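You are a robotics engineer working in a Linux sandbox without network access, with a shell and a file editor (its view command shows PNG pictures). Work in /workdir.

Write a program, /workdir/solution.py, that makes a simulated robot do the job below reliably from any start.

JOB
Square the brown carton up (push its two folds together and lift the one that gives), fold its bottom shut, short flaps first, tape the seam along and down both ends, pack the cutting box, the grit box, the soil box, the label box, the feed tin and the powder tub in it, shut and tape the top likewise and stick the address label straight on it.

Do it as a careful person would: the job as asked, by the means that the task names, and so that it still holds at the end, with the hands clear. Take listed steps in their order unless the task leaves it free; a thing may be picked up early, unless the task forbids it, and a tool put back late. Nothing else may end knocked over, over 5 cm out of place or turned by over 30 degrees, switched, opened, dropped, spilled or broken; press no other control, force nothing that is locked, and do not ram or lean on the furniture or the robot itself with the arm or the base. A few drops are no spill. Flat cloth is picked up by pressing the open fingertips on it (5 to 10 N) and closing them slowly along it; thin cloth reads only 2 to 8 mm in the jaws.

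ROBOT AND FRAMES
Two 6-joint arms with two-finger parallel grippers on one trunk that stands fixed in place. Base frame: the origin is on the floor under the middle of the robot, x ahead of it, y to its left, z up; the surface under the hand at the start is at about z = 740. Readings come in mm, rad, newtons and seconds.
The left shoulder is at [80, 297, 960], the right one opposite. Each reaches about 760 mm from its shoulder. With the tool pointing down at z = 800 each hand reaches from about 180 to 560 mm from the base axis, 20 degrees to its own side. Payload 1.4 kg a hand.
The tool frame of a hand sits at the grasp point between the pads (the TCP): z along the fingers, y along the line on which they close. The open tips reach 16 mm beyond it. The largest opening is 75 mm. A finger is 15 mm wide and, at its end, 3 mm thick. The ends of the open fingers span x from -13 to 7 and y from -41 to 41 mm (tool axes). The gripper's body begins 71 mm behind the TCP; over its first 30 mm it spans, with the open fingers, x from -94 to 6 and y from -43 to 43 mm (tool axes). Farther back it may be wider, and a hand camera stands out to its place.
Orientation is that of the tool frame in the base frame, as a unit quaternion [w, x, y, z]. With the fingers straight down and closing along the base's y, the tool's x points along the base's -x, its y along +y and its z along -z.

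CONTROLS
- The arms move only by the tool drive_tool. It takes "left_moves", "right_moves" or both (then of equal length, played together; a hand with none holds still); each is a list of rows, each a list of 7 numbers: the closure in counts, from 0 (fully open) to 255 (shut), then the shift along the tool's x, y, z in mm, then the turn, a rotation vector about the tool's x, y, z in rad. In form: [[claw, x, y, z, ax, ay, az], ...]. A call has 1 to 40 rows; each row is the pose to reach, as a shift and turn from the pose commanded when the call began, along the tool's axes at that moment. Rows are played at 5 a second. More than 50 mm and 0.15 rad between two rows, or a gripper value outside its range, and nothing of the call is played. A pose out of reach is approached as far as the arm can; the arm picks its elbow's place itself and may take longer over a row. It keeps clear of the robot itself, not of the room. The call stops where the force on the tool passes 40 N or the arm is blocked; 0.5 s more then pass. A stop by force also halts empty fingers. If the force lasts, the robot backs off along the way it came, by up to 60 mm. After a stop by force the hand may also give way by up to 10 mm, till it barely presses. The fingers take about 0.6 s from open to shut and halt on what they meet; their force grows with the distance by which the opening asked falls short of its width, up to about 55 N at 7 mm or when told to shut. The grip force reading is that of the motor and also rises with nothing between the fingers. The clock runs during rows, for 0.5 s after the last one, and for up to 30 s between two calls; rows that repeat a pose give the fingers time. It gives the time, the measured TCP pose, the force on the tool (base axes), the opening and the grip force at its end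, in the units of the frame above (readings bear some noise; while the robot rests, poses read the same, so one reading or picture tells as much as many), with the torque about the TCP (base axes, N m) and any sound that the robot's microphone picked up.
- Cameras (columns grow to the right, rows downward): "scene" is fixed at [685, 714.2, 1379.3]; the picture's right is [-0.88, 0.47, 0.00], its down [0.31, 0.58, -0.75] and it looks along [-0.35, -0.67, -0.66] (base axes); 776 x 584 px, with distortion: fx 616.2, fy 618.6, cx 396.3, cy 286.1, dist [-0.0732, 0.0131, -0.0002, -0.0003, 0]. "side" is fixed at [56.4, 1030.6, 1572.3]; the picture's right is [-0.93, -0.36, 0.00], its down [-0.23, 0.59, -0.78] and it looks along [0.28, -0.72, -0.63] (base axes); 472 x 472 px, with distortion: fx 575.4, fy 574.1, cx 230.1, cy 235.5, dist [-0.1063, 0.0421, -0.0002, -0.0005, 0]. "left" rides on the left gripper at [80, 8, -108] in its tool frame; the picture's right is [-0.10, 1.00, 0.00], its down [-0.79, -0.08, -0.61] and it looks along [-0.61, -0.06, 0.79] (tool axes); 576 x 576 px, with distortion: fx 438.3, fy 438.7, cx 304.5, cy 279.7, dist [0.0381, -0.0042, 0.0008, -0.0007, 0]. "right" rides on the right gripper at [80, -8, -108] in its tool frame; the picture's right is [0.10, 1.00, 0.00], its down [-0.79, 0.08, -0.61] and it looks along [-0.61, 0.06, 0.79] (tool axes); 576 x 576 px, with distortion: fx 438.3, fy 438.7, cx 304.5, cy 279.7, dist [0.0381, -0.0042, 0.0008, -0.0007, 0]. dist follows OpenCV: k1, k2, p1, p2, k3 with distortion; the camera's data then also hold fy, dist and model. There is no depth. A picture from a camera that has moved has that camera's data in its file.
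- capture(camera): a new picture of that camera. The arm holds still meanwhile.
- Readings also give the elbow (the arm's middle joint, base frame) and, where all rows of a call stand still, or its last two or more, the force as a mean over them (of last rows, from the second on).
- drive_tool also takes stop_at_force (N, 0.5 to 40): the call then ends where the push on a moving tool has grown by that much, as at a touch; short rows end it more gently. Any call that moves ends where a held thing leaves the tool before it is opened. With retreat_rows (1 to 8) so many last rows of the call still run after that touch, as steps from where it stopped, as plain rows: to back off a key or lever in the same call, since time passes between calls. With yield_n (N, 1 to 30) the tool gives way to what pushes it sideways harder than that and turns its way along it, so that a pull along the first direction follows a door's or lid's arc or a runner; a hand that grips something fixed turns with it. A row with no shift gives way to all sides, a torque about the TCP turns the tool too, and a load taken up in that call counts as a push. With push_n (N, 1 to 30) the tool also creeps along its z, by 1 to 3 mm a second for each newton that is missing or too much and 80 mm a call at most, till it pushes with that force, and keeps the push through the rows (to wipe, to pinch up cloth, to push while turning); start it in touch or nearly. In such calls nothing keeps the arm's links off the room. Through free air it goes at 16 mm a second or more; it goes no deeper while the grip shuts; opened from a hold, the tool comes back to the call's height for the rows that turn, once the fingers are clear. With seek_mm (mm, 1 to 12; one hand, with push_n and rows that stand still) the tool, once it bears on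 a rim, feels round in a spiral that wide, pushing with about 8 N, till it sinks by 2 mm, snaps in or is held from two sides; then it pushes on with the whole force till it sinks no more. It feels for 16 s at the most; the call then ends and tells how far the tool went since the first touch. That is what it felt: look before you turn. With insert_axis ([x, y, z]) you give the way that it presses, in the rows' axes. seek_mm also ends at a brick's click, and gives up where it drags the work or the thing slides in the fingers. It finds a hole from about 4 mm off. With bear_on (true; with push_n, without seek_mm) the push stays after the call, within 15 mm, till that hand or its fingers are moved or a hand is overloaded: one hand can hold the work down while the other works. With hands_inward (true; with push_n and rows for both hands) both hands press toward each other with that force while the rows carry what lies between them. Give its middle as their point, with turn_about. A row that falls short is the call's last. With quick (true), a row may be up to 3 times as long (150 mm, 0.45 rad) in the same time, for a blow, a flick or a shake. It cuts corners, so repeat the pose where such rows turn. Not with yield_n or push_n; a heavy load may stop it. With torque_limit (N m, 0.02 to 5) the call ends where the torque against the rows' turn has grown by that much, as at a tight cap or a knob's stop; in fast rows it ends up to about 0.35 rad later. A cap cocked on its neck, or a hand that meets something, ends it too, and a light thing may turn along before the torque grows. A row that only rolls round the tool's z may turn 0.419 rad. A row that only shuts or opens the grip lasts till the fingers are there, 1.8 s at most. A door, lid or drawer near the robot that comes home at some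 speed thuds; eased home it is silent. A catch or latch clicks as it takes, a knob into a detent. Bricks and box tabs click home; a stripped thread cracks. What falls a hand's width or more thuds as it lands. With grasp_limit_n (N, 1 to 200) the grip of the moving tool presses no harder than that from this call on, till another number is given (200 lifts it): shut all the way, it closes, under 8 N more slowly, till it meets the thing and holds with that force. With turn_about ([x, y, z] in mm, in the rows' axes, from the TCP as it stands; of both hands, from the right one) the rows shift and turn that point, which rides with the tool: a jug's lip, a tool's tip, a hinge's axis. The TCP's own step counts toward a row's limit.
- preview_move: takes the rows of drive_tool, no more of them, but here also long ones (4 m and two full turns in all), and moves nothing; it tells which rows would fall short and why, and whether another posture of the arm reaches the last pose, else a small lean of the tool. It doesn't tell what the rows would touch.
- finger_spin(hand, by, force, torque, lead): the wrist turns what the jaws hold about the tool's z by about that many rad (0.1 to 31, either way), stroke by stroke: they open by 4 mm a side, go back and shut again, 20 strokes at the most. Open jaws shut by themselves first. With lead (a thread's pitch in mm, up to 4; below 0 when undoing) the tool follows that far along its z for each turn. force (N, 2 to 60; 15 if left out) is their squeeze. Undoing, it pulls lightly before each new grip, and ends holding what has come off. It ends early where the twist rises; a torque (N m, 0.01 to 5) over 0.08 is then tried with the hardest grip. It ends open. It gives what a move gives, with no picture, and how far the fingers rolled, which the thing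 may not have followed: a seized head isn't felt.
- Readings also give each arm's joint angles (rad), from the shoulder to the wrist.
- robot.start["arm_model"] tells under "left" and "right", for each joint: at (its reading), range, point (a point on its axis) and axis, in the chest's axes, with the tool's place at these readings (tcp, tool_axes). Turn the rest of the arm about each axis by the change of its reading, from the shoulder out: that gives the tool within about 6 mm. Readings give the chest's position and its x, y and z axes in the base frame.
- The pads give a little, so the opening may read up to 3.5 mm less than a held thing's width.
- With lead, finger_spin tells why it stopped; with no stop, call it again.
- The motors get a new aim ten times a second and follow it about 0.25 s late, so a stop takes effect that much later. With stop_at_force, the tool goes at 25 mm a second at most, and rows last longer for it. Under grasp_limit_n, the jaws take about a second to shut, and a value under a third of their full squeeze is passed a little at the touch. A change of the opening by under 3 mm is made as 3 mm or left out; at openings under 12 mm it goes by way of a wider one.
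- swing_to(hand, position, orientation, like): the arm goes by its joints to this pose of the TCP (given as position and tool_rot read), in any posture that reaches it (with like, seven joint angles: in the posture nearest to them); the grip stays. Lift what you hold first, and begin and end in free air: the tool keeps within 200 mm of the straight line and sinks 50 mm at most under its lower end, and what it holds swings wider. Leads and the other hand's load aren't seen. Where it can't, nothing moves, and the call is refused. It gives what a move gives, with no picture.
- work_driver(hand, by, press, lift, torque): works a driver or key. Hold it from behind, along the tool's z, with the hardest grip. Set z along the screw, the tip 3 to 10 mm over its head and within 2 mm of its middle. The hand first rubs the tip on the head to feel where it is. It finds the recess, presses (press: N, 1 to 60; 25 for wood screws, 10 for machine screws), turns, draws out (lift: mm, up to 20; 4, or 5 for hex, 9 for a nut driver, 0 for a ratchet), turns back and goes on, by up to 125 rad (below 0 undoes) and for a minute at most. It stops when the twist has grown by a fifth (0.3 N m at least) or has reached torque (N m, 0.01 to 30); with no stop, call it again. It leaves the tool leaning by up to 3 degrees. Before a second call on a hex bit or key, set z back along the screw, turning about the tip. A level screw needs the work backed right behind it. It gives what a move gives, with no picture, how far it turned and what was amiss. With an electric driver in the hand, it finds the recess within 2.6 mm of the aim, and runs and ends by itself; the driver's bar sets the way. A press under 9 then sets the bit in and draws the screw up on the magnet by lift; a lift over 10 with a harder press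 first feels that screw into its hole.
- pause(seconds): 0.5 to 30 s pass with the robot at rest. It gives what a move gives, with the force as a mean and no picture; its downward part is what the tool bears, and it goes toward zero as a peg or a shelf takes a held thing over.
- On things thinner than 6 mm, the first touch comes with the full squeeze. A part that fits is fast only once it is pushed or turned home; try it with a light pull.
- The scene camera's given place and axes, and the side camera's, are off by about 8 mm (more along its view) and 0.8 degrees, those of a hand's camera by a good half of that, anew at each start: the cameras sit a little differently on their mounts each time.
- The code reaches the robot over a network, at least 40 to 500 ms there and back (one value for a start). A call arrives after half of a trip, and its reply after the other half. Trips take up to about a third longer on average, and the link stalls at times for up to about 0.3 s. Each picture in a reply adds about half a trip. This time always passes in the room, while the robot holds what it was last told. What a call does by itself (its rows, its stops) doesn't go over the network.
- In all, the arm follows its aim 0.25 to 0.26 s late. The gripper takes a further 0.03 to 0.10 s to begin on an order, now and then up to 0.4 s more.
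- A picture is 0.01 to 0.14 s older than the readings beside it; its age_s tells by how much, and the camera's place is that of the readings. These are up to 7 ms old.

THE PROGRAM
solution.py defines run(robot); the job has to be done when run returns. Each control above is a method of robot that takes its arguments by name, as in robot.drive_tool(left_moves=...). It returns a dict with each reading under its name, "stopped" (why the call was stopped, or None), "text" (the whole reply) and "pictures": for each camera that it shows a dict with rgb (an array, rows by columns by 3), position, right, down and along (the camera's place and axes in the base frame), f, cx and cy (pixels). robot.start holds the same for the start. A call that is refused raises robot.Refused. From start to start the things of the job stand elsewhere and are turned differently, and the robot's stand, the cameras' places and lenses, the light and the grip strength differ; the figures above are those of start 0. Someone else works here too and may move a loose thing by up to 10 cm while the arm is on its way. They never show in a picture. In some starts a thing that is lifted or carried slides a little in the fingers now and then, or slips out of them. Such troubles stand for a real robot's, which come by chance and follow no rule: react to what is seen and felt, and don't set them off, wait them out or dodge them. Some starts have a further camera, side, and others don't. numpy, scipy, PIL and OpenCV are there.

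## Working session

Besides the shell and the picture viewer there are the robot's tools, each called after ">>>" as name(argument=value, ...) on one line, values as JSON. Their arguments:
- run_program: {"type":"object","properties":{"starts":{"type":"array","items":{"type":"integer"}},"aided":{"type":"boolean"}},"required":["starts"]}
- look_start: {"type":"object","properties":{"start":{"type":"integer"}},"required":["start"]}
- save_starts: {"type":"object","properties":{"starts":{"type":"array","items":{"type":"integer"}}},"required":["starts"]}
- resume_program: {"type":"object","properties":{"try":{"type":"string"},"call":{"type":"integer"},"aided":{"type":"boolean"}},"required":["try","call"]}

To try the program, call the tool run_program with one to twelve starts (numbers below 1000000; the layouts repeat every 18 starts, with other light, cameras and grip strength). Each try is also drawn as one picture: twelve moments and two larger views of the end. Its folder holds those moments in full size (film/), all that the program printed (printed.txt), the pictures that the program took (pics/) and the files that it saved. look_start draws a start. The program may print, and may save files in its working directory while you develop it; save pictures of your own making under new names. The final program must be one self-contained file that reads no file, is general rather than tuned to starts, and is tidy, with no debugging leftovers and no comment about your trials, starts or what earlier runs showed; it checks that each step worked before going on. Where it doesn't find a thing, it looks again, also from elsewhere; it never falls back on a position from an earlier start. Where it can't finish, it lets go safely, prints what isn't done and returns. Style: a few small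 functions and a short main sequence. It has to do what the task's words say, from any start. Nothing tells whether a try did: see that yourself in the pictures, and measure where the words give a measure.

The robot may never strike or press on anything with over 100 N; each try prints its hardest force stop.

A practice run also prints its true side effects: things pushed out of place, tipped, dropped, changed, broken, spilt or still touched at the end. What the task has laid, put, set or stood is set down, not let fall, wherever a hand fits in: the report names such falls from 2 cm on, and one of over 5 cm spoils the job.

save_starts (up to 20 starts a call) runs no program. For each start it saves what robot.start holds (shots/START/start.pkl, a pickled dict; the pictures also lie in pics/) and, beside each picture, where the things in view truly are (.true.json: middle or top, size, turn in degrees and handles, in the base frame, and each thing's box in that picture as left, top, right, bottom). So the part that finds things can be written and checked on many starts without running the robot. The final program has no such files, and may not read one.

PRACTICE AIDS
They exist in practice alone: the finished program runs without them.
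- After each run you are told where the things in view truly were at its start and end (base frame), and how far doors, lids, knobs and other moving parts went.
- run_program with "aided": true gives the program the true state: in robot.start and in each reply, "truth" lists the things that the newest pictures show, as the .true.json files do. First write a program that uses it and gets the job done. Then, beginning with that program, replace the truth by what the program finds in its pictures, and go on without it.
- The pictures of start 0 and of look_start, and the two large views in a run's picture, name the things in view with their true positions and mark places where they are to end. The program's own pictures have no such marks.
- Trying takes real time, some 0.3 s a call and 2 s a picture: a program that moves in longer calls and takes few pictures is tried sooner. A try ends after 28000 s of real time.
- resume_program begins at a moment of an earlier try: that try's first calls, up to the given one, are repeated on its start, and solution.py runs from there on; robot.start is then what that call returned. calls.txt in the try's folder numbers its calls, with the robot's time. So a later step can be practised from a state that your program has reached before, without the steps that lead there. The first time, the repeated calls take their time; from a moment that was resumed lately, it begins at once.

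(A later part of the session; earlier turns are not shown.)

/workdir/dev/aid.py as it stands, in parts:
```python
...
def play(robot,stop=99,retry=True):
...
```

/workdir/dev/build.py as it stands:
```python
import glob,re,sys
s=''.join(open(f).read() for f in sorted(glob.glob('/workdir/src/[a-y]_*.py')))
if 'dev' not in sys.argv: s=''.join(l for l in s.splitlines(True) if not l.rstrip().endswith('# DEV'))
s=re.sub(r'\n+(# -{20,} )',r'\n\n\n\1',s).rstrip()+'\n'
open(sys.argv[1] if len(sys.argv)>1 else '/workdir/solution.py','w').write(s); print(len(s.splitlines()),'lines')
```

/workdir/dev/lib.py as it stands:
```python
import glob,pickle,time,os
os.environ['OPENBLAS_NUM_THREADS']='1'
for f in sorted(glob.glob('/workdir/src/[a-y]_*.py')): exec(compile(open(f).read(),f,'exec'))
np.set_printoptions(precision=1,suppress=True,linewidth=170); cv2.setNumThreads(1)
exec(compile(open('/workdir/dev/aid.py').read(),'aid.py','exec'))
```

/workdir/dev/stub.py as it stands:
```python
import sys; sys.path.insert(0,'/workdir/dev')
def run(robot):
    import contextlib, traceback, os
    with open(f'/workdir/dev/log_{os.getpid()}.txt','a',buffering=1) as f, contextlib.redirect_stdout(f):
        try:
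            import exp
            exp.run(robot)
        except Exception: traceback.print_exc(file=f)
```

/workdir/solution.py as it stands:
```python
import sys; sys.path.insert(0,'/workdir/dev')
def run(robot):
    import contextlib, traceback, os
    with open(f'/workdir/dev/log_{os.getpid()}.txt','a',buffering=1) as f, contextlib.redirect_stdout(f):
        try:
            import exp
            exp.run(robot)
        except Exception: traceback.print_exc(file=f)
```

```bash
cd /workdir; cat dev/log*.txt | cut -c1-2000
```

```text
=== load 02-4418_6_269_521.60_276.3_215.9.pkl 521.60_276.3_215.9
6 pack @269
    [powder  272 e2 4 0 q31/1] (powd at 1 6 12 z-13 -73 -67 hold 1 6 9 w42.4 f12.9) c299(398 -56 h141 k92 f0 0 0 1) label:4 (labe at 31 0 12 z17 0 -98 hold 29 0 10 w33.3 f11.0) c327 feedl:8 (feed at -4 0 13 z50 0 -87 hold -7 0 12 w50.7 f12.7) <337 stopped in row 5 (left hand): the held thing left the tool>
Trouble: something slipped out of the left hand
    c353 feedl:6 (feed at -4 3 12 z51 -43 -74 hold -4 4 11 w50.4 f10.8) c384 soill:8 [soil bo 387 e-4 0 0 q42/1] (soil at -36 0 14 z34 0 -94 hold -37 0 14 w53.6 f11.5) {392 z70 w54 2 -2 -1 t1/1} {394 z260 w54 2 -2 -2 t29/30} {396 z114 w54 7 -3 10 t27/18} {398 z78 w54 6 -1 9 t24/18} {401 z43 w54 6 -1 8 t24/18} {403 z39 w54 6 0 9 t25/18} c411 cuttl:9 [cutting 414 e9 32 0 q20/1] (cutt at 38 0 15 z17 0 -98 hold 37 0 13 w43.4 f9.1) {425 z76 w43 0 -1 -1 t0/0} {427 z237 w43 0 -3 1 t32/32} {429 z118 w43 1 -1 1 t18/19} {431 z80 w43 1 -2 0 t17/18} {433 z48 w43 1 -1 0 t17/18} {435 z37 w43 2 -2 0 t17/18} c443 gritr:7 [grit bo 446 e-2 4 0 q45/1] (grit at 12 0 13 z34 0 -94 hold 15 0 12 w52.0 f10.6) {454 z64 w52 -3 -1 -1 t2/1} {456 z250 w52 1 3 4 t16/17} {458 z116 w52 -1 2 3 t17/17} {460 z76 w52 -4 1 3 t16/17} {464 z43 w52 -4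 1 3 t17/17} {466 z36 w52 -4 1 4 t18/18} c474
DONE 
  end @475 sim 827 real 207 cpu 20 mem 330
```

```bash
cd /workdir; python3 dev/build.py; python3 -m pyflakes solution.py 2>&1 | head
```

```text
2167 lines
python3.13: No module named pyflakes
```

>>> run_program(starts=[39,41])

```text
start 39: the program ran to its end; ended at 1293 s after 617 calls; force stops 0; side effects: none; picture: runs/140_start39/film.png
truly, at the start (base frame, mm): brown carton middle [363.0, -22.0, 742.0], turned -83.0 degrees; cutting box middle [454.0, 362.0, 760.0], turned -60.0 degrees; brown carton inside top [318.0, -27.0, 828.0], turned -83.0 degrees; grit box middle [364.0, 221.0, 759.0], turned 94.0 degrees; soil box middle [307.0, 348.0, 760.0], turned -125.0 degrees; label box middle [504.0, 251.0, 752.0], turned -174.0 degrees; feed tin middle [550.0, 342.0, 759.0], turned 15.0 degrees; powder tub middle [555.0, 182.0, 760.0], turned -164.0 degrees; address label middle [650.0, -217.0, 815.0], turned -112.0 degrees; brown carton left bottom flap middle [269.0, 2.0, 749.0], turned to 0.0 degrees (shut 90.0, open 0.0); brown carton front bottom flap middle [269.0, -33.0, 742.0], turned to 0.0 degrees (shut 90.0, open 0.0); brown carton left wall middle [358.0, 13.0, 749.0], turned to 2.0 degrees (shut 90.0, open 0.0); brown carton back bottom flap middle [290.0, -202.0, 752.0], turned to 0.0 degrees (shut 90.0, open 0.0); brown carton back wall middle [383.0, -191.0, 752.0], turned to 178.0 degrees (shut 90.0, open 0.0); brown carton left top flap middle [448.0, 24.0, 749.0], turned to 0.0 degrees (shut 90.0, open 0.0); brown carton right bottom flap middle [298.0, -236.0, 745.0], turned to -0.0 degrees (shut 90.0, open 0.0)
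truly, at the end (base frame, mm): brown carton middle [475.0, 84.0, 792.0], turned -77.0 degrees; address label middle [429.0, 76.0, 845.0], turned 13.0 degrees; brown carton left top flap middle [371.0, 145.0, 839.0], turned to 90.0 degrees (shut 90.0, open 0.0); brown carton left wall middle [363.0, 187.0, 792.0], turned to 92.1 degrees (shut 90.0, open 0.0); brown carton back top flap middle [347.0, 62.0, 843.0], turned to 89.9 degrees (shut 90.0, open 0.0); brown carton front top flap middle [433.0, 75.0, 843.0], turned to 90.2 degrees (shut 90.0, open 0.0); green tape gun middle [462.0, -400.0, 769.0], turned 5.0 degrees; brown carton back wall middle [305.0, 52.0, 792.0], turned to 87.9 degrees (shut 90.0, open 0.0); brown carton right wall middle [416.0, -51.0, 792.0], turned to 92.1 degrees (shut 90.0, open 0.0); brown carton right top flap middle [409.0, -8.0, 839.0], turned to 90.0 degrees (shut 90.0, open 0.0)
truly, parts that move: brown carton left bottom flap turns from 90 (shut) to 0 (open) degrees: 0 at the start, 0 to 155.2 on the way, 89.7 at the end; brown carton front bottom flap turns from 90 (shut) to 0 (open) degrees: 0 at the start, -4.4 to 90.3 on the way, 90 at the end; brown carton left wall turns from 90 (shut) to 0 (open) degrees: 2 at the start, 2 to 105.8 on the way, 92.1 at the end; brown carton back bottom flap turns from 90 (shut) to 0 (open) degrees: 0 at the start, -1.6 to 90.3 on the way, 90.2 at the end; brown carton back wall turns from 90 (shut) to 0 (open) degrees: 178 at the start, 45 to 178 on the way, 87.9 at the end; brown carton left top flap turns from 90 (shut) to 0 (open) degrees: 0 at the start, -1.5 to 125.7 on the way, 90 at the end; brown carton right bottom flap turns from 90 (shut) to 0 (open) degrees: -0 at the start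, -0 to 153.8 on the way, 89.7 at the end; brown carton right wall turns from 90 (shut) to 0 (open) degrees: 2 at the start, 2 to 135 on the way, 92.1 at the end

start 41: the program ran to its end; ended at 1312 s after 707 calls; force stops 1, the hardest at 40 N; side effects: none; picture: runs/140_start41/film.png
truly, at the start (base frame, mm): brown carton middle [450.0, -51.0, 742.0], turned -115.0 degrees; cutting box middle [375.0, 316.0, 760.0], turned -102.0 degrees; brown carton inside top [410.0, -32.0, 828.0], turned -115.0 degrees; grit box middle [418.0, 154.0, 759.0], turned 144.0 degrees; soil box middle [567.0, 254.0, 760.0], turned 174.0 degrees; label box middle [483.0, 375.0, 752.0], turned -17.0 degrees; feed tin middle [619.0, 29.0, 759.0], turned 3.0 degrees; powder tub middle [556.0, 147.0, 760.0], turned 39.0 degrees; address label middle [745.0, -257.0, 815.0], turned -80.0 degrees; brown carton back bottom flap middle [293.0, -165.0, 752.0], turned to 0.0 degrees (shut 90.0, open 0.0); brown carton front bottom flap middle [365.0, -11.0, 742.0], turned to 0.0 degrees (shut 90.0, open 0.0); brown carton back wall middle [378.0, -205.0, 752.0], turned to 178.0 degrees (shut 90.0, open 0.0); brown carton left bottom flap middle [384.0, 19.0, 749.0], turned to 0.0 degrees (shut 90.0, open 0.0); brown carton left wall middle [465.0, -19.0, 749.0], turned to 2.0 degrees (shut 90.0, open 0.0); brown carton back top flap middle [463.0, -245.0, 752.0], turned to 0.0 degrees (shut 90.0, open 0.0); brown carton front top flap middle [535.0, -91.0, 742.0], turned to 0.0 degrees (shut 90.0, open 0.0)
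truly, at the end (base frame, mm): brown carton middle [490.0, 21.0, 792.0], turned -83.0 degrees; address label middle [447.0, 17.0, 845.0], turned 7.0 degrees; brown carton left top flap middle [393.0, 90.0, 839.0], turned to 89.9 degrees (shut 90.0, open 0.0); brown carton left wall middle [388.0, 133.0, 792.0], turned to 91.3 degrees (shut 90.0, open 0.0); brown carton right top flap middle [415.0, -66.0, 839.0], turned to 89.9 degrees (shut 90.0, open 0.0); brown carton right wall middle [419.0, -109.0, 792.0], turned to 91.3 degrees (shut 90.0, open 0.0); brown carton back top flap middle [360.0, 8.0, 843.0], turned to 90.0 degrees (shut 90.0, open 0.0); brown carton back wall middle [317.0, 3.0, 792.0], turned to 88.7 degrees (shut 90.0, open 0.0); brown carton front top flap middle [447.0, 15.0, 843.0], turned to 90.2 degrees (shut 90.0, open 0.0)
truly, parts that move: brown carton back bottom flap turns from 90 (shut) to 0 (open) degrees: 0 at the start, -2.5 to 90.4 on the way, 90 at the end; brown carton front bottom flap turns from 90 (shut) to 0 (open) degrees: 0 at the start, -3.4 to 90.4 on the way, 90 at the end; brown carton back wall turns from 90 (shut) to 0 (open) degrees: 178 at the start, 45 to 178 on the way, 88.7 at the end; brown carton left bottom flap turns from 90 (shut) to 0 (open) degrees: 0 at the start, 0 to 156.1 on the way, 89.7 at the end; brown carton left wall turns from 90 (shut) to 0 (open) degrees: 2 at the start, 2 to 135 on the way, 91.3 at the end; brown carton back top flap turns from 90 (shut) to 0 (open) degrees: 0 at the start, 0 to 90.3 on the way, 90 at the end; brown carton front top flap turns from 90 (shut) to 0 (open) degrees: 0 at the start, -1.4 to 90.3 on the way, 90.2 at the end; brown carton right bottom flap turns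 from 90 (shut) to 0 (open) degrees: -0 at the start, -0 to 154.6 on the way, 89.7 at the end
Trouble: the tape gun is held up
Trouble: something slipped out of the right hand
Trouble: something slipped out of the right hand
```

```bash
cd /workdir; cp dev/stub.py solution.py; tail -n 8 runs/14*_start{39,41}/printed.txt | cut -c1-200
```

```text
==> runs/140_start39/printed.txt <==

==> runs/140_start41/printed.txt <==
Trouble: the tape gun is held up
Trouble: something slipped out of the right hand
Trouble: something slipped out of the right hand
```

View /workdir/runs/140_start41/film.png

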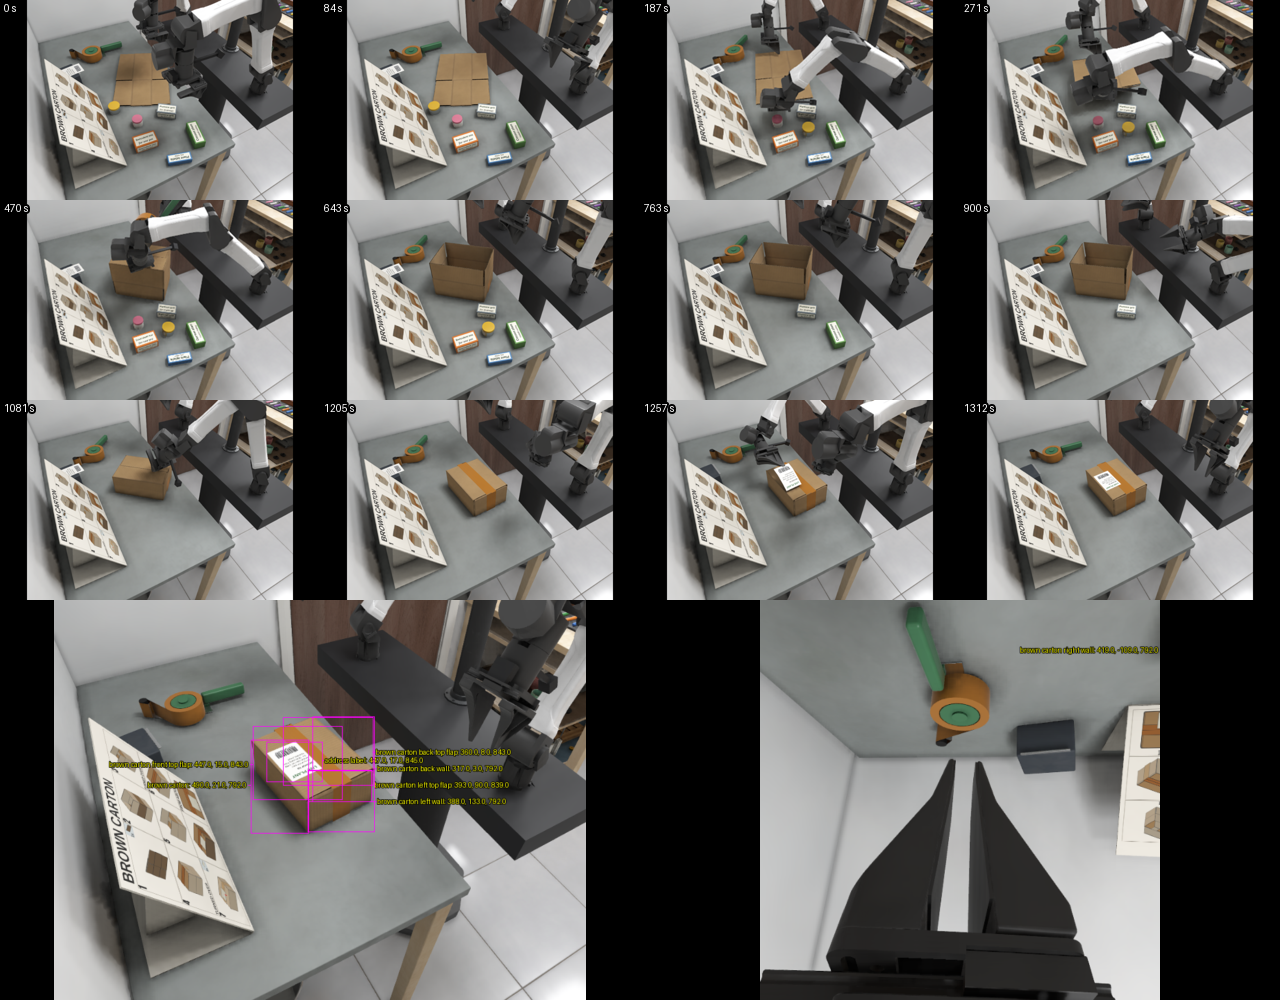

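```bash
cd /workdir; cp -r src /tmp/src_v140; cat > dev/exp.py <<'EOF'
from lib import *
def run(robot):
    play(robot)
EOF
rm -f dev/log* pics/a.png; du -sh dev/looks dev/states runs; df -h /workdir | tail -1; ls runs/140_start41/film | tr '\n' ' '
```

```text
131M	dev/looks
787M	dev/states
3.4G	runs
/dev/vda        252G  6.4G   75G   8% /
00_0s.png 01_84s.png 02_187s.png 03_271s.png 04_470s.png 05_643s.png 06_763s.png 07_900s.png 08_1081s.png 09_1205s.png 10_1257s.png 11_1312s.png 
```

>>> run_program(starts=[8,9,10,11,12,13], aided=true)

```text
start 8: the program ran to its end; ended at 1359 s after 671 calls; force stops 2, the hardest at 40 N; side effects: none; picture: runs/141_start8/film.png
truly, at the start (base frame, mm): brown carton middle [486.0, -33.0, 742.0], turned -108.0 degrees; cutting box middle [404.0, 311.0, 760.0], turned 5.0 degrees; brown carton inside top [444.0, -19.0, 828.0], turned -108.0 degrees; grit box middle [399.0, 203.0, 759.0], turned -82.0 degrees; soil box middle [487.0, 405.0, 760.0], turned -9.0 degrees; label box middle [524.0, 255.0, 752.0], turned 12.0 degrees; feed tin middle [362.0, 410.0, 759.0], turned 39.0 degrees; powder tub middle [618.0, 302.0, 760.0], turned 150.0 degrees; address label middle [658.0, -227.0, 815.0], turned -101.0 degrees; brown carton front bottom flap middle [397.0, -4.0, 742.0], turned to 0.0 degrees (shut 90.0, open 0.0); brown carton left bottom flap middle [412.0, 28.0, 749.0], turned to 0.0 degrees (shut 90.0, open 0.0); brown carton back bottom flap middle [344.0, -165.0, 752.0], turned to 0.0 degrees (shut 90.0, open 0.0); brown carton right bottom flap middle [337.0, -200.0, 745.0], turned to -0.0 degrees (shut 90.0, open 0.0); brown carton left wall middle [497.0, 0.0, 749.0],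 turned to 2.0 degrees (shut 90.0, open 0.0); brown carton back wall middle [433.0, -194.0, 752.0], turned to 178.0 degrees (shut 90.0, open 0.0); brown carton left top flap middle [582.0, -28.0, 749.0], turned to 0.0 degrees (shut 90.0, open 0.0)
truly, at the end (base frame, mm): brown carton middle [530.0, 63.0, 792.0], turned -82.0 degrees; address label middle [485.0, 60.0, 845.0], turned 7.0 degrees; brown carton left top flap middle [432.0, 132.0, 839.0], turned to 89.9 degrees (shut 90.0, open 0.0); brown carton left wall middle [427.0, 175.0, 792.0], turned to 91.8 degrees (shut 90.0, open 0.0); brown carton back top flap middle [400.0, 51.0, 843.0], turned to 89.9 degrees (shut 90.0, open 0.0); brown carton back wall middle [357.0, 45.0, 792.0], turned to 88.2 degrees (shut 90.0, open 0.0); brown carton front top flap middle [487.0, 57.0, 843.0], turned to 90.2 degrees (shut 90.0, open 0.0); brown carton right wall middle [460.0, -67.0, 792.0], turned to 91.8 degrees (shut 90.0, open 0.0); brown carton right top flap middle [456.0, -24.0, 839.0], turned to 89.9 degrees (shut 90.0, open 0.0)
truly, parts that move: brown carton front bottom flap turns from 90 (shut) to 0 (open) degrees: 0 at the start, -5.4 to 90.4 on the way, 90 at the end; brown carton left bottom flap turns from 90 (shut) to 0 (open) degrees: 0 at the start, 0 to 160.1 on the way, 89.7 at the end; brown carton back bottom flap turns from 90 (shut) to 0 (open) degrees: 0 at the start, -3.9 to 90.4 on the way, 90 at the end; brown carton right bottom flap turns from 90 (shut) to 0 (open) degrees: -0 at the start, -0.2 to 153.9 on the way, 89.7 at the end; brown carton left wall turns from 90 (shut) to 0 (open) degrees: 2 at the start, 2 to 100.3 on the way, 91.8 at the end; brown carton back wall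 turns from 90 (shut) to 0 (open) degrees: 178 at the start, 45 to 178 on the way, 88.2 at the end; brown carton left top flap turns from 90 (shut) to 0 (open) degrees: 0 at the start, -9.4 to 126.2 on the way, 89.9 at the end; brown carton back top flap turns from 90 (shut) to 0 (open) degrees: 0 at the start, 0 to 90.3 on the way, 89.9 at the end

start 9: the program ran to its end; ended at 1476 s after 781 calls; force stops 0; side effects: none; picture: runs/141_start9/film.png
truly, at the start (base frame, mm): brown carton middle [426.0, 5.0, 742.0], turned -95.0 degrees; cutting box middle [416.0, 270.0, 760.0], turned 87.0 degrees; brown carton inside top [381.0, 9.0, 828.0], turned -95.0 degrees; grit box middle [380.0, 394.0, 759.0], turned -21.0 degrees; soil box middle [521.0, 325.0, 760.0], turned -108.0 degrees; label box middle [645.0, 331.0, 752.0], turned 131.0 degrees; feed tin middle [634.0, 173.0, 759.0], turned -127.0 degrees; powder tub middle [761.0, 382.0, 760.0], turned 107.0 degrees; address label middle [736.0, -245.0, 815.0], turned -95.0 degrees; brown carton front bottom flap middle [332.0, 14.0, 742.0], turned to 0.0 degrees (shut 90.0, open 0.0); brown carton left bottom flap middle [339.0, 48.0, 749.0], turned to 0.0 degrees (shut 90.0, open 0.0); brown carton back bottom flap middle [317.0, -156.0, 752.0], turned to 0.0 degrees (shut 90.0, open 0.0); brown carton right bottom flap middle [318.0, -191.0, 745.0], turned to -0.0 degrees (shut 90.0, open 0.0); brown carton left wall middle [429.0, 40.0, 749.0], turned to 2.0 degrees (shut 90.0, open 0.0); brown carton back wall middle [411.0, -164.0, 752.0], turned to 178.0 degrees (shut 90.0, open 0.0); brown carton right wall middle [408.0, -199.0, 745.0], turned to 2.0 degrees (shut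 90.0, open 0.0)
truly, at the end (base frame, mm): brown carton middle [502.0, 17.0, 792.0], turned -82.0 degrees; address label middle [450.0, 14.0, 845.0], turned 11.0 degrees; green tape gun middle [514.0, -387.0, 769.0], turned 7.0 degrees; label feeder middle [761.0, -247.0, 777.0], turned -95.0 degrees; brown carton left top flap middle [402.0, 85.0, 839.0], turned to 89.9 degrees (shut 90.0, open 0.0); brown carton back top flap middle [372.0, 4.0, 843.0], turned to 90.0 degrees (shut 90.0, open 0.0); brown carton left wall middle [398.0, 128.0, 792.0], turned to 91.9 degrees (shut 90.0, open 0.0); brown carton front top flap middle [459.0, 11.0, 843.0], turned to 90.2 degrees (shut 90.0, open 0.0); brown carton back wall middle [329.0, -3.0, 792.0], turned to 88.1 degrees (shut 90.0, open 0.0); brown carton right top flap middle [428.0, -70.0, 839.0], turned to 89.9 degrees (shut 90.0, open 0.0); brown carton right wall middle [433.0, -113.0, 792.0], turned to 91.9 degrees (shut 90.0, open 0.0)
truly, parts that move: brown carton front bottom flap turns from 90 (shut) to 0 (open) degrees: 0 at the start, -1.8 to 90.5 on the way, 90 at the end; brown carton left bottom flap turns from 90 (shut) to 0 (open) degrees: 0 at the start, 0 to 158.1 on the way, 89.7 at the end; brown carton back bottom flap turns from 90 (shut) to 0 (open) degrees: 0 at the start, -1.4 to 90.4 on the way, 90 at the end; brown carton right bottom flap turns from 90 (shut) to 0 (open) degrees: -0 at the start, -0 to 155.3 on the way, 89.7 at the end; brown carton left wall turns from 90 (shut) to 0 (open) degrees: 2 at the start, 2 to 101.7 on the way, 91.9 at the end; brown carton back wall turns from 90 (shut) to 0 (open) degrees: 178 at the start, 45 to 178 on the way, 88.1 at the end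; brown carton right wall turns from 90 (shut) to 0 (open) degrees: 2 at the start, 2 to 135 on the way, 91.9 at the end; brown carton back top flap turns from 90 (shut) to 0 (open) degrees: 0 at the start, 0 to 90.3 on the way, 90 at the end

start 10: the program ran to its end; ended at 1212 s after 675 calls; force stops 0; side effects: none; picture: runs/141_start10/film.png
truly, at the start (base frame, mm): brown carton middle [451.0, -159.0, 742.0], turned -103.0 degrees; cutting box middle [323.0, 193.0, 760.0], turned 44.0 degrees; brown carton inside top [408.0, -149.0, 828.0], turned -103.0 degrees; grit box middle [359.0, 61.0, 759.0], turned 5.0 degrees; soil box middle [485.0, 51.0, 760.0], turned -71.0 degrees; label box middle [461.0, 162.0, 752.0], turned -23.0 degrees; feed tin middle [563.0, 178.0, 759.0], turned -150.0 degrees; powder tub middle [715.0, 197.0, 760.0], turned 168.0 degrees; address label middle [654.0, -393.0, 815.0], turned -88.0 degrees; brown carton left bottom flap middle [372.0, -105.0, 749.0], turned to 0.0 degrees (shut 90.0, open 0.0); brown carton front bottom flap middle [360.0, -138.0, 742.0], turned to 0.0 degrees (shut 90.0, open 0.0); brown carton left wall middle [459.0, -125.0, 749.0], turned to 2.0 degrees (shut 90.0, open 0.0); brown carton back bottom flap middle [322.0, -304.0, 752.0], turned to 0.0 degrees (shut 90.0, open 0.0); brown carton back wall middle [413.0, -325.0, 752.0], turned to 178.0 degrees (shut 90.0, open 0.0); brown carton left top flap middle [547.0, -145.0, 749.0], turned to 0.0 degrees (shut 90.0, open 0.0); brown carton front top flap middle [543.0, -181.0, 742.0], turned to 0.0 degrees (shut 90.0, open 0.0)
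truly, at the end (base frame, mm): brown carton middle [473.0, 23.0, 792.0], turned -82.0 degrees; address label middle [429.0, 20.0, 845.0], turned 7.0 degrees; brown carton left top flap middle [375.0, 91.0, 839.0], turned to 90.0 degrees (shut 90.0, open 0.0); brown carton left wall middle [370.0, 134.0, 792.0], turned to 91.1 degrees (shut 90.0, open 0.0); brown carton right top flap middle [399.0, -65.0, 839.0], turned to 90.0 degrees (shut 90.0, open 0.0); brown carton right wall middle [404.0, -108.0, 792.0], turned to 91.1 degrees (shut 90.0, open 0.0); brown carton back top flap middle [344.0, 9.0, 843.0], turned to 90.0 degrees (shut 90.0, open 0.0); brown carton front top flap middle [431.0, 17.0, 843.0], turned to 90.2 degrees (shut 90.0, open 0.0); brown carton back wall middle [301.0, 3.0, 792.0], turned to 88.9 degrees (shut 90.0, open 0.0); green tape gun middle [477.0, -564.0, 769.0], turned 5.0 degrees
truly, parts that move: brown carton left bottom flap turns from 90 (shut) to 0 (open) degrees: 0 at the start, 0 to 157.6 on the way, 89.7 at the end; brown carton front bottom flap turns from 90 (shut) to 0 (open) degrees: 0 at the start, -5.2 to 90.4 on the way, 90 at the end; brown carton left wall turns from 90 (shut) to 0 (open) degrees: 2 at the start, 2 to 135 on the way, 91.1 at the end; brown carton back bottom flap turns from 90 (shut) to 0 (open) degrees: 0 at the start, -3.1 to 90.4 on the way, 90 at the end; brown carton back wall turns from 90 (shut) to 0 (open) degrees: 178 at the start, 45 to 178 on the way, 88.9 at the end; brown carton left top flap turns from 90 (shut) to 0 (open) degrees: 0 at the start, -6.4 to 126.2 on the way, 90 at the end; brown carton front top flap turns from 90 (shut) to 0 (open) degrees: 0 at the start, 0 to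 90.3 on the way, 90.2 at the end; brown carton right bottom flap turns from 90 (shut) to 0 (open) degrees: -0 at the start, -0 to 153.5 on the way, 89.7 at the end

start 11: the program ran to its end; ended at 1251 s after 648 calls; force stops 1, the hardest at 40 N; side effects: pk carton back top is still touched; picture: runs/141_start11/film.png
truly, at the start (base frame, mm): brown carton middle [325.0, -35.0, 742.0], turned -90.0 degrees; cutting box middle [247.0, 220.0, 760.0], turned -163.0 degrees; brown carton inside top [280.0, -35.0, 828.0], turned -90.0 degrees; grit box middle [240.0, 356.0, 759.0], turned 156.0 degrees; soil box middle [411.0, 264.0, 760.0], turned -144.0 degrees; label box middle [292.0, 116.0, 752.0], turned 3.0 degrees; feed tin middle [518.0, 287.0, 759.0], turned -46.0 degrees; powder tub middle [197.0, 140.0, 760.0], turned 131.0 degrees; address label middle [550.0, -260.0, 815.0], turned -90.0 degrees; brown carton left bottom flap middle [235.0, 0.0, 749.0], turned to 0.0 degrees (shut 90.0, open 0.0); brown carton front bottom flap middle [231.0, -35.0, 742.0], turned to 0.0 degrees (shut 90.0, open 0.0); brown carton left wall middle [325.0, 0.0, 749.0], turned to 2.0 degrees (shut 90.0, open 0.0); brown carton back bottom flap middle [231.0, -205.0, 752.0], turned to 0.0 degrees (shut 90.0, open 0.0); brown carton back wall middle [325.0, -205.0, 752.0], turned to 178.0 degrees (shut 90.0, open 0.0); brown carton left top flap middle [415.0, 0.0, 749.0], turned to 0.0 degrees (shut 90.0, open 0.0); brown carton front top flap middle [419.0, -35.0, 742.0], turned to 0.0 degrees (shut 90.0, open 0.0)
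truly, at the end (base frame, mm): brown carton middle [396.0, 100.0, 792.0], turned 25.0 degrees; cutting box middle [423.0, -16.0, 766.0], turned -151.0 degrees; grit box middle [393.0, 66.0, 765.0], turned -154.0 degrees; soil box middle [495.0, 57.0, 767.0], turned -145.0 degrees; label box middle [407.0, 23.0, 758.0], turned 27.0 degrees; feed tin middle [456.0, 94.0, 766.0], turned 80.0 degrees; powder tub middle [521.0, 62.0, 807.0], turned -25.0 degrees; address label middle [550.0, -260.0, 815.0], turned -90.0 degrees; brown carton back top flap middle [468.0, -54.0, 886.0], turned to 4.7 degrees (shut 90.0, open 0.0); brown carton right top flap middle [509.0, 58.0, 862.0], turned to 58.6 degrees (shut 90.0, open 0.0); brown carton back wall middle [470.0, -57.0, 792.0], turned to 89.7 degrees (shut 90.0, open 0.0); brown carton left top flap middle [360.0, -14.0, 854.0], turned to 70.1 degrees (shut 90.0, open 0.0); brown carton front top flap middle [396.0, 99.0, 886.0], turned to 1.2 degrees (shut 90.0, open 0.0); brown carton right wall middle [543.0, 74.0, 792.0], turned to 90.3 degrees (shut 90.0, open 0.0); brown carton back bottom flap middle [451.0, -18.0, 742.0], turned to 90.0 degrees (shut 90.0, open 0.0); brown carton right bottom flap middle [504.0, 56.0, 745.0], turned to 89.7 degrees (shut 90.0, open 0.0)
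truly, parts that move: brown carton left bottom flap turns from 90 (shut) to 0 (open) degrees: 0 at the start, 0 to 161.7 on the way, 89.7 at the end; brown carton front bottom flap turns from 90 (shut) to 0 (open) degrees: 0 at the start, -11.3 to 90.5 on the way, 90 at the end; brown carton left wall turns from 90 (shut) to 0 (open) degrees: 2 at the start, 2 to 100.8 on the way, 90.3 at the end; brown carton back bottom flap turns from 90 (shut) to 0 (open) degrees: 0 at the start, -9.3 to 90.5 on the way, 90 at the end; brown carton back wall turns from 90 (shut) to 0 (open) degrees: 178 at the start, 45 to 178 on the way, 89.7 at the end; brown carton left top flap turns from 90 (shut) to 0 (open) degrees: 0 at the start, -23 to 117.8 on the way, 70.1 at the end; brown carton front top flap turns from 90 (shut) to 0 (open) degrees: 0 at the start, -6.3 to 4.2 on the way, 1.2 at the end; brown carton right bottom flap turns from 90 (shut) to 0 (open) degrees: -0 at the start, -0 to 156.6 on the way, 89.7 at the end

start 12: the program ran to its end; ended at 1171 s after 602 calls; force stops 0; side effects: none; picture: runs/141_start12/film.png
truly, at the start (base frame, mm): brown carton middle [425.0, -35.0, 742.0], turned -90.0 degrees; cutting box middle [314.0, 261.0, 760.0], turned -176.0 degrees; brown carton inside top [380.0, -35.0, 828.0], turned -90.0 degrees; grit box middle [474.0, 246.0, 759.0], turned 12.0 degrees; soil box middle [460.0, 351.0, 760.0], turned -116.0 degrees; label box middle [349.0, 157.0, 752.0], turned 29.0 degrees; feed tin middle [294.0, 351.0, 759.0], turned 139.0 degrees; powder tub middle [589.0, 201.0, 760.0], turned -7.0 degrees; address label middle [650.0, -260.0, 815.0], turned -90.0 degrees; brown carton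 left bottom flap middle [335.0, 0.0, 749.0], turned to 0.0 degrees (shut 90.0, open 0.0); brown carton front bottom flap middle [331.0, -35.0, 742.0], turned to 0.0 degrees (shut 90.0, open 0.0); brown carton left wall middle [425.0, 0.0, 749.0], turned to 2.0 degrees (shut 90.0, open 0.0); brown carton back bottom flap middle [331.0, -205.0, 752.0], turned to 0.0 degrees (shut 90.0, open 0.0); brown carton right bottom flap middle [335.0, -240.0, 745.0], turned to -0.0 degrees (shut 90.0, open 0.0); brown carton back wall middle [425.0, -205.0, 752.0], turned to 178.0 degrees (shut 90.0, open 0.0); brown carton left top flap middle [515.0, 0.0, 749.0], turned to 0.0 degrees (shut 90.0, open 0.0)
truly, at the end (base frame, mm): brown carton middle [489.0, 24.0, 792.0], turned -81.0 degrees; address label middle [445.0, 19.0, 845.0], turned 9.0 degrees; brown carton left top flap middle [390.0, 91.0, 839.0], turned to 90.0 degrees (shut 90.0, open 0.0); brown carton left wall middle [385.0, 134.0, 792.0], turned to 91.8 degrees (shut 90.0, open 0.0); green tape gun middle [457.0, -461.0, 769.0], turned 11.0 degrees; brown carton right top flap middle [416.0, -64.0, 839.0], turned to 90.0 degrees (shut 90.0, open 0.0); brown carton right wall middle [421.0, -107.0, 792.0], turned to 91.8 degrees (shut 90.0, open 0.0); brown carton back top flap middle [360.0, 9.0, 843.0], turned to 89.9 degrees (shut 90.0, open 0.0); brown carton back wall middle [317.0, 3.0, 792.0], turned to 88.2 degrees (shut 90.0, open 0.0); brown carton front top flap middle [447.0, 17.0, 843.0], turned to 90.2 degrees (shut 90.0, open 0.0)
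truly, parts that move: brown carton left bottom flap turns from 90 (shut) to 0 (open) degrees: 0 at the start, 0 to 156.5 on the way, 89.7 at the end; brown carton front bottom flap turns from 90 (shut) to 0 (open) degrees: 0 at the start, -3 to 90.4 on the way, 90 at the end; brown carton left wall turns from 90 (shut) to 0 (open) degrees: 2 at the start, 2 to 99.3 on the way, 91.8 at the end; brown carton back bottom flap turns from 90 (shut) to 0 (open) degrees: 0 at the start, -2.2 to 90.4 on the way, 90 at the end; brown carton right bottom flap turns from 90 (shut) to 0 (open) degrees: -0 at the start, -0 to 153.1 on the way, 89.7 at the end; brown carton back wall turns from 90 (shut) to 0 (open) degrees: 178 at the start, 45 to 178 on the way, 88.2 at the end; brown carton left top flap turns from 90 (shut) to 0 (open) degrees: 0 at the start, -1.8 to 125.5 on the way, 90 at the end; brown carton right wall turns from 90 (shut) to 0 (open) degrees: 2 at the start, 2 to 135 on the way, 91.8 at the end

start 13: the program ran to its end; ended at 2463 s after 2276 calls; force stops 0; side effects: none; picture: runs/141_start13/film.png
truly, at the start (base frame, mm): brown carton middle [525.0, -135.0, 742.0], turned -90.0 degrees; cutting box middle [449.0, 236.0, 760.0], turned 109.0 degrees; brown carton inside top [480.0, -135.0, 828.0], turned -90.0 degrees; grit box middle [453.0, 90.0, 759.0], turned 177.0 degrees; soil box middle [636.0, 256.0, 760.0], turned 85.0 degrees; label box middle [370.0, 52.0, 752.0], turned -86.0 degrees; feed tin middle [598.0, 145.0, 759.0], turned -66.0 degrees; powder tub middle [729.0, 236.0, 760.0], turned 57.0 degrees; address label middle [750.0, -360.0, 815.0], turned -90.0 degrees; brown carton left bottom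 flap middle [435.0, -100.0, 749.0], turned to 0.0 degrees (shut 90.0, open 0.0); brown carton front bottom flap middle [431.0, -135.0, 742.0], turned to 0.0 degrees (shut 90.0, open 0.0); brown carton back bottom flap middle [431.0, -305.0, 752.0], turned to 0.0 degrees (shut 90.0, open 0.0); brown carton left wall middle [525.0, -100.0, 749.0], turned to 2.0 degrees (shut 90.0, open 0.0); brown carton right bottom flap middle [435.0, -340.0, 745.0], turned to -0.0 degrees (shut 90.0, open 0.0); brown carton back wall middle [525.0, -305.0, 752.0], turned to 178.0 degrees (shut 90.0, open 0.0); brown carton right wall middle [525.0, -340.0, 745.0], turned to 2.0 degrees (shut 90.0, open 0.0)
truly, at the end (base frame, mm): brown carton middle [525.0, -135.0, 742.0], turned -90.0 degrees; cutting box middle [449.0, 236.0, 760.0], turned 109.0 degrees; brown carton inside top [480.0, -135.0, 828.0], turned -90.0 degrees; grit box middle [503.0, 99.0, 759.0], turned 135.0 degrees; soil box middle [636.0, 256.0, 760.0], turned 85.0 degrees; label box middle [386.0, 137.0, 752.0], turned -89.0 degrees; feed tin middle [598.0, 145.0, 759.0], turned -66.0 degrees; powder tub middle [729.0, 236.0, 760.0], turned 57.0 degrees; address label middle [750.0, -360.0, 815.0], turned -90.0 degrees; brown carton left bottom flap middle [435.0, -100.0, 749.0], turned to 0.0 degrees (shut 90.0, open 0.0); brown carton front bottom flap middle [431.0, -135.0, 742.0], turned to 0.0 degrees (shut 90.0, open 0.0); brown carton left wall middle [525.0, -100.0, 749.0], turned to 2.0 degrees (shut 90.0, open 0.0); brown carton left top flap middle [615.0, -100.0, 749.0], turned to 0.0 degrees (shut 90.0, open 0.0); brown carton front top flap middle [619.0, -135.0, 742.0], turned to 0.0 degrees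 (shut 90.0, open 0.0); brown carton back bottom flap middle [431.0, -305.0, 752.0], turned to 0.0 degrees (shut 90.0, open 0.0); brown carton back wall middle [525.0, -305.0, 752.0], turned to 178.0 degrees (shut 90.0, open 0.0)
truly, parts that move: brown carton left bottom flap turns from 90 (shut) to 0 (open) degrees: 0 at the start, 0 to 0 on the way, 0 at the end; brown carton front bottom flap turns from 90 (shut) to 0 (open) degrees: 0 at the start, 0 to 0 on the way, 0 at the end; brown carton back bottom flap turns from 90 (shut) to 0 (open) degrees: 0 at the start, 0 to 0 on the way, 0 at the end; brown carton left wall turns from 90 (shut) to 0 (open) degrees: 2 at the start, 2 to 2 on the way, 2 at the end; brown carton right bottom flap turns from 90 (shut) to 0 (open) degrees: -0 at the start, -0 to -0 on the way, -0 at the end; brown carton back wall turns from 90 (shut) to 0 (open) degrees: 178 at the start, 178 to 178 on the way, 178 at the end; brown carton right wall turns from 90 (shut) to 0 (open) degrees: 2 at the start, 2 to 2 on the way, 2 at the end; brown carton right top flap turns from 90 (shut) to 0 (open) degrees: -0 at the start, -0 to -0 on the way, -0 at the end
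```

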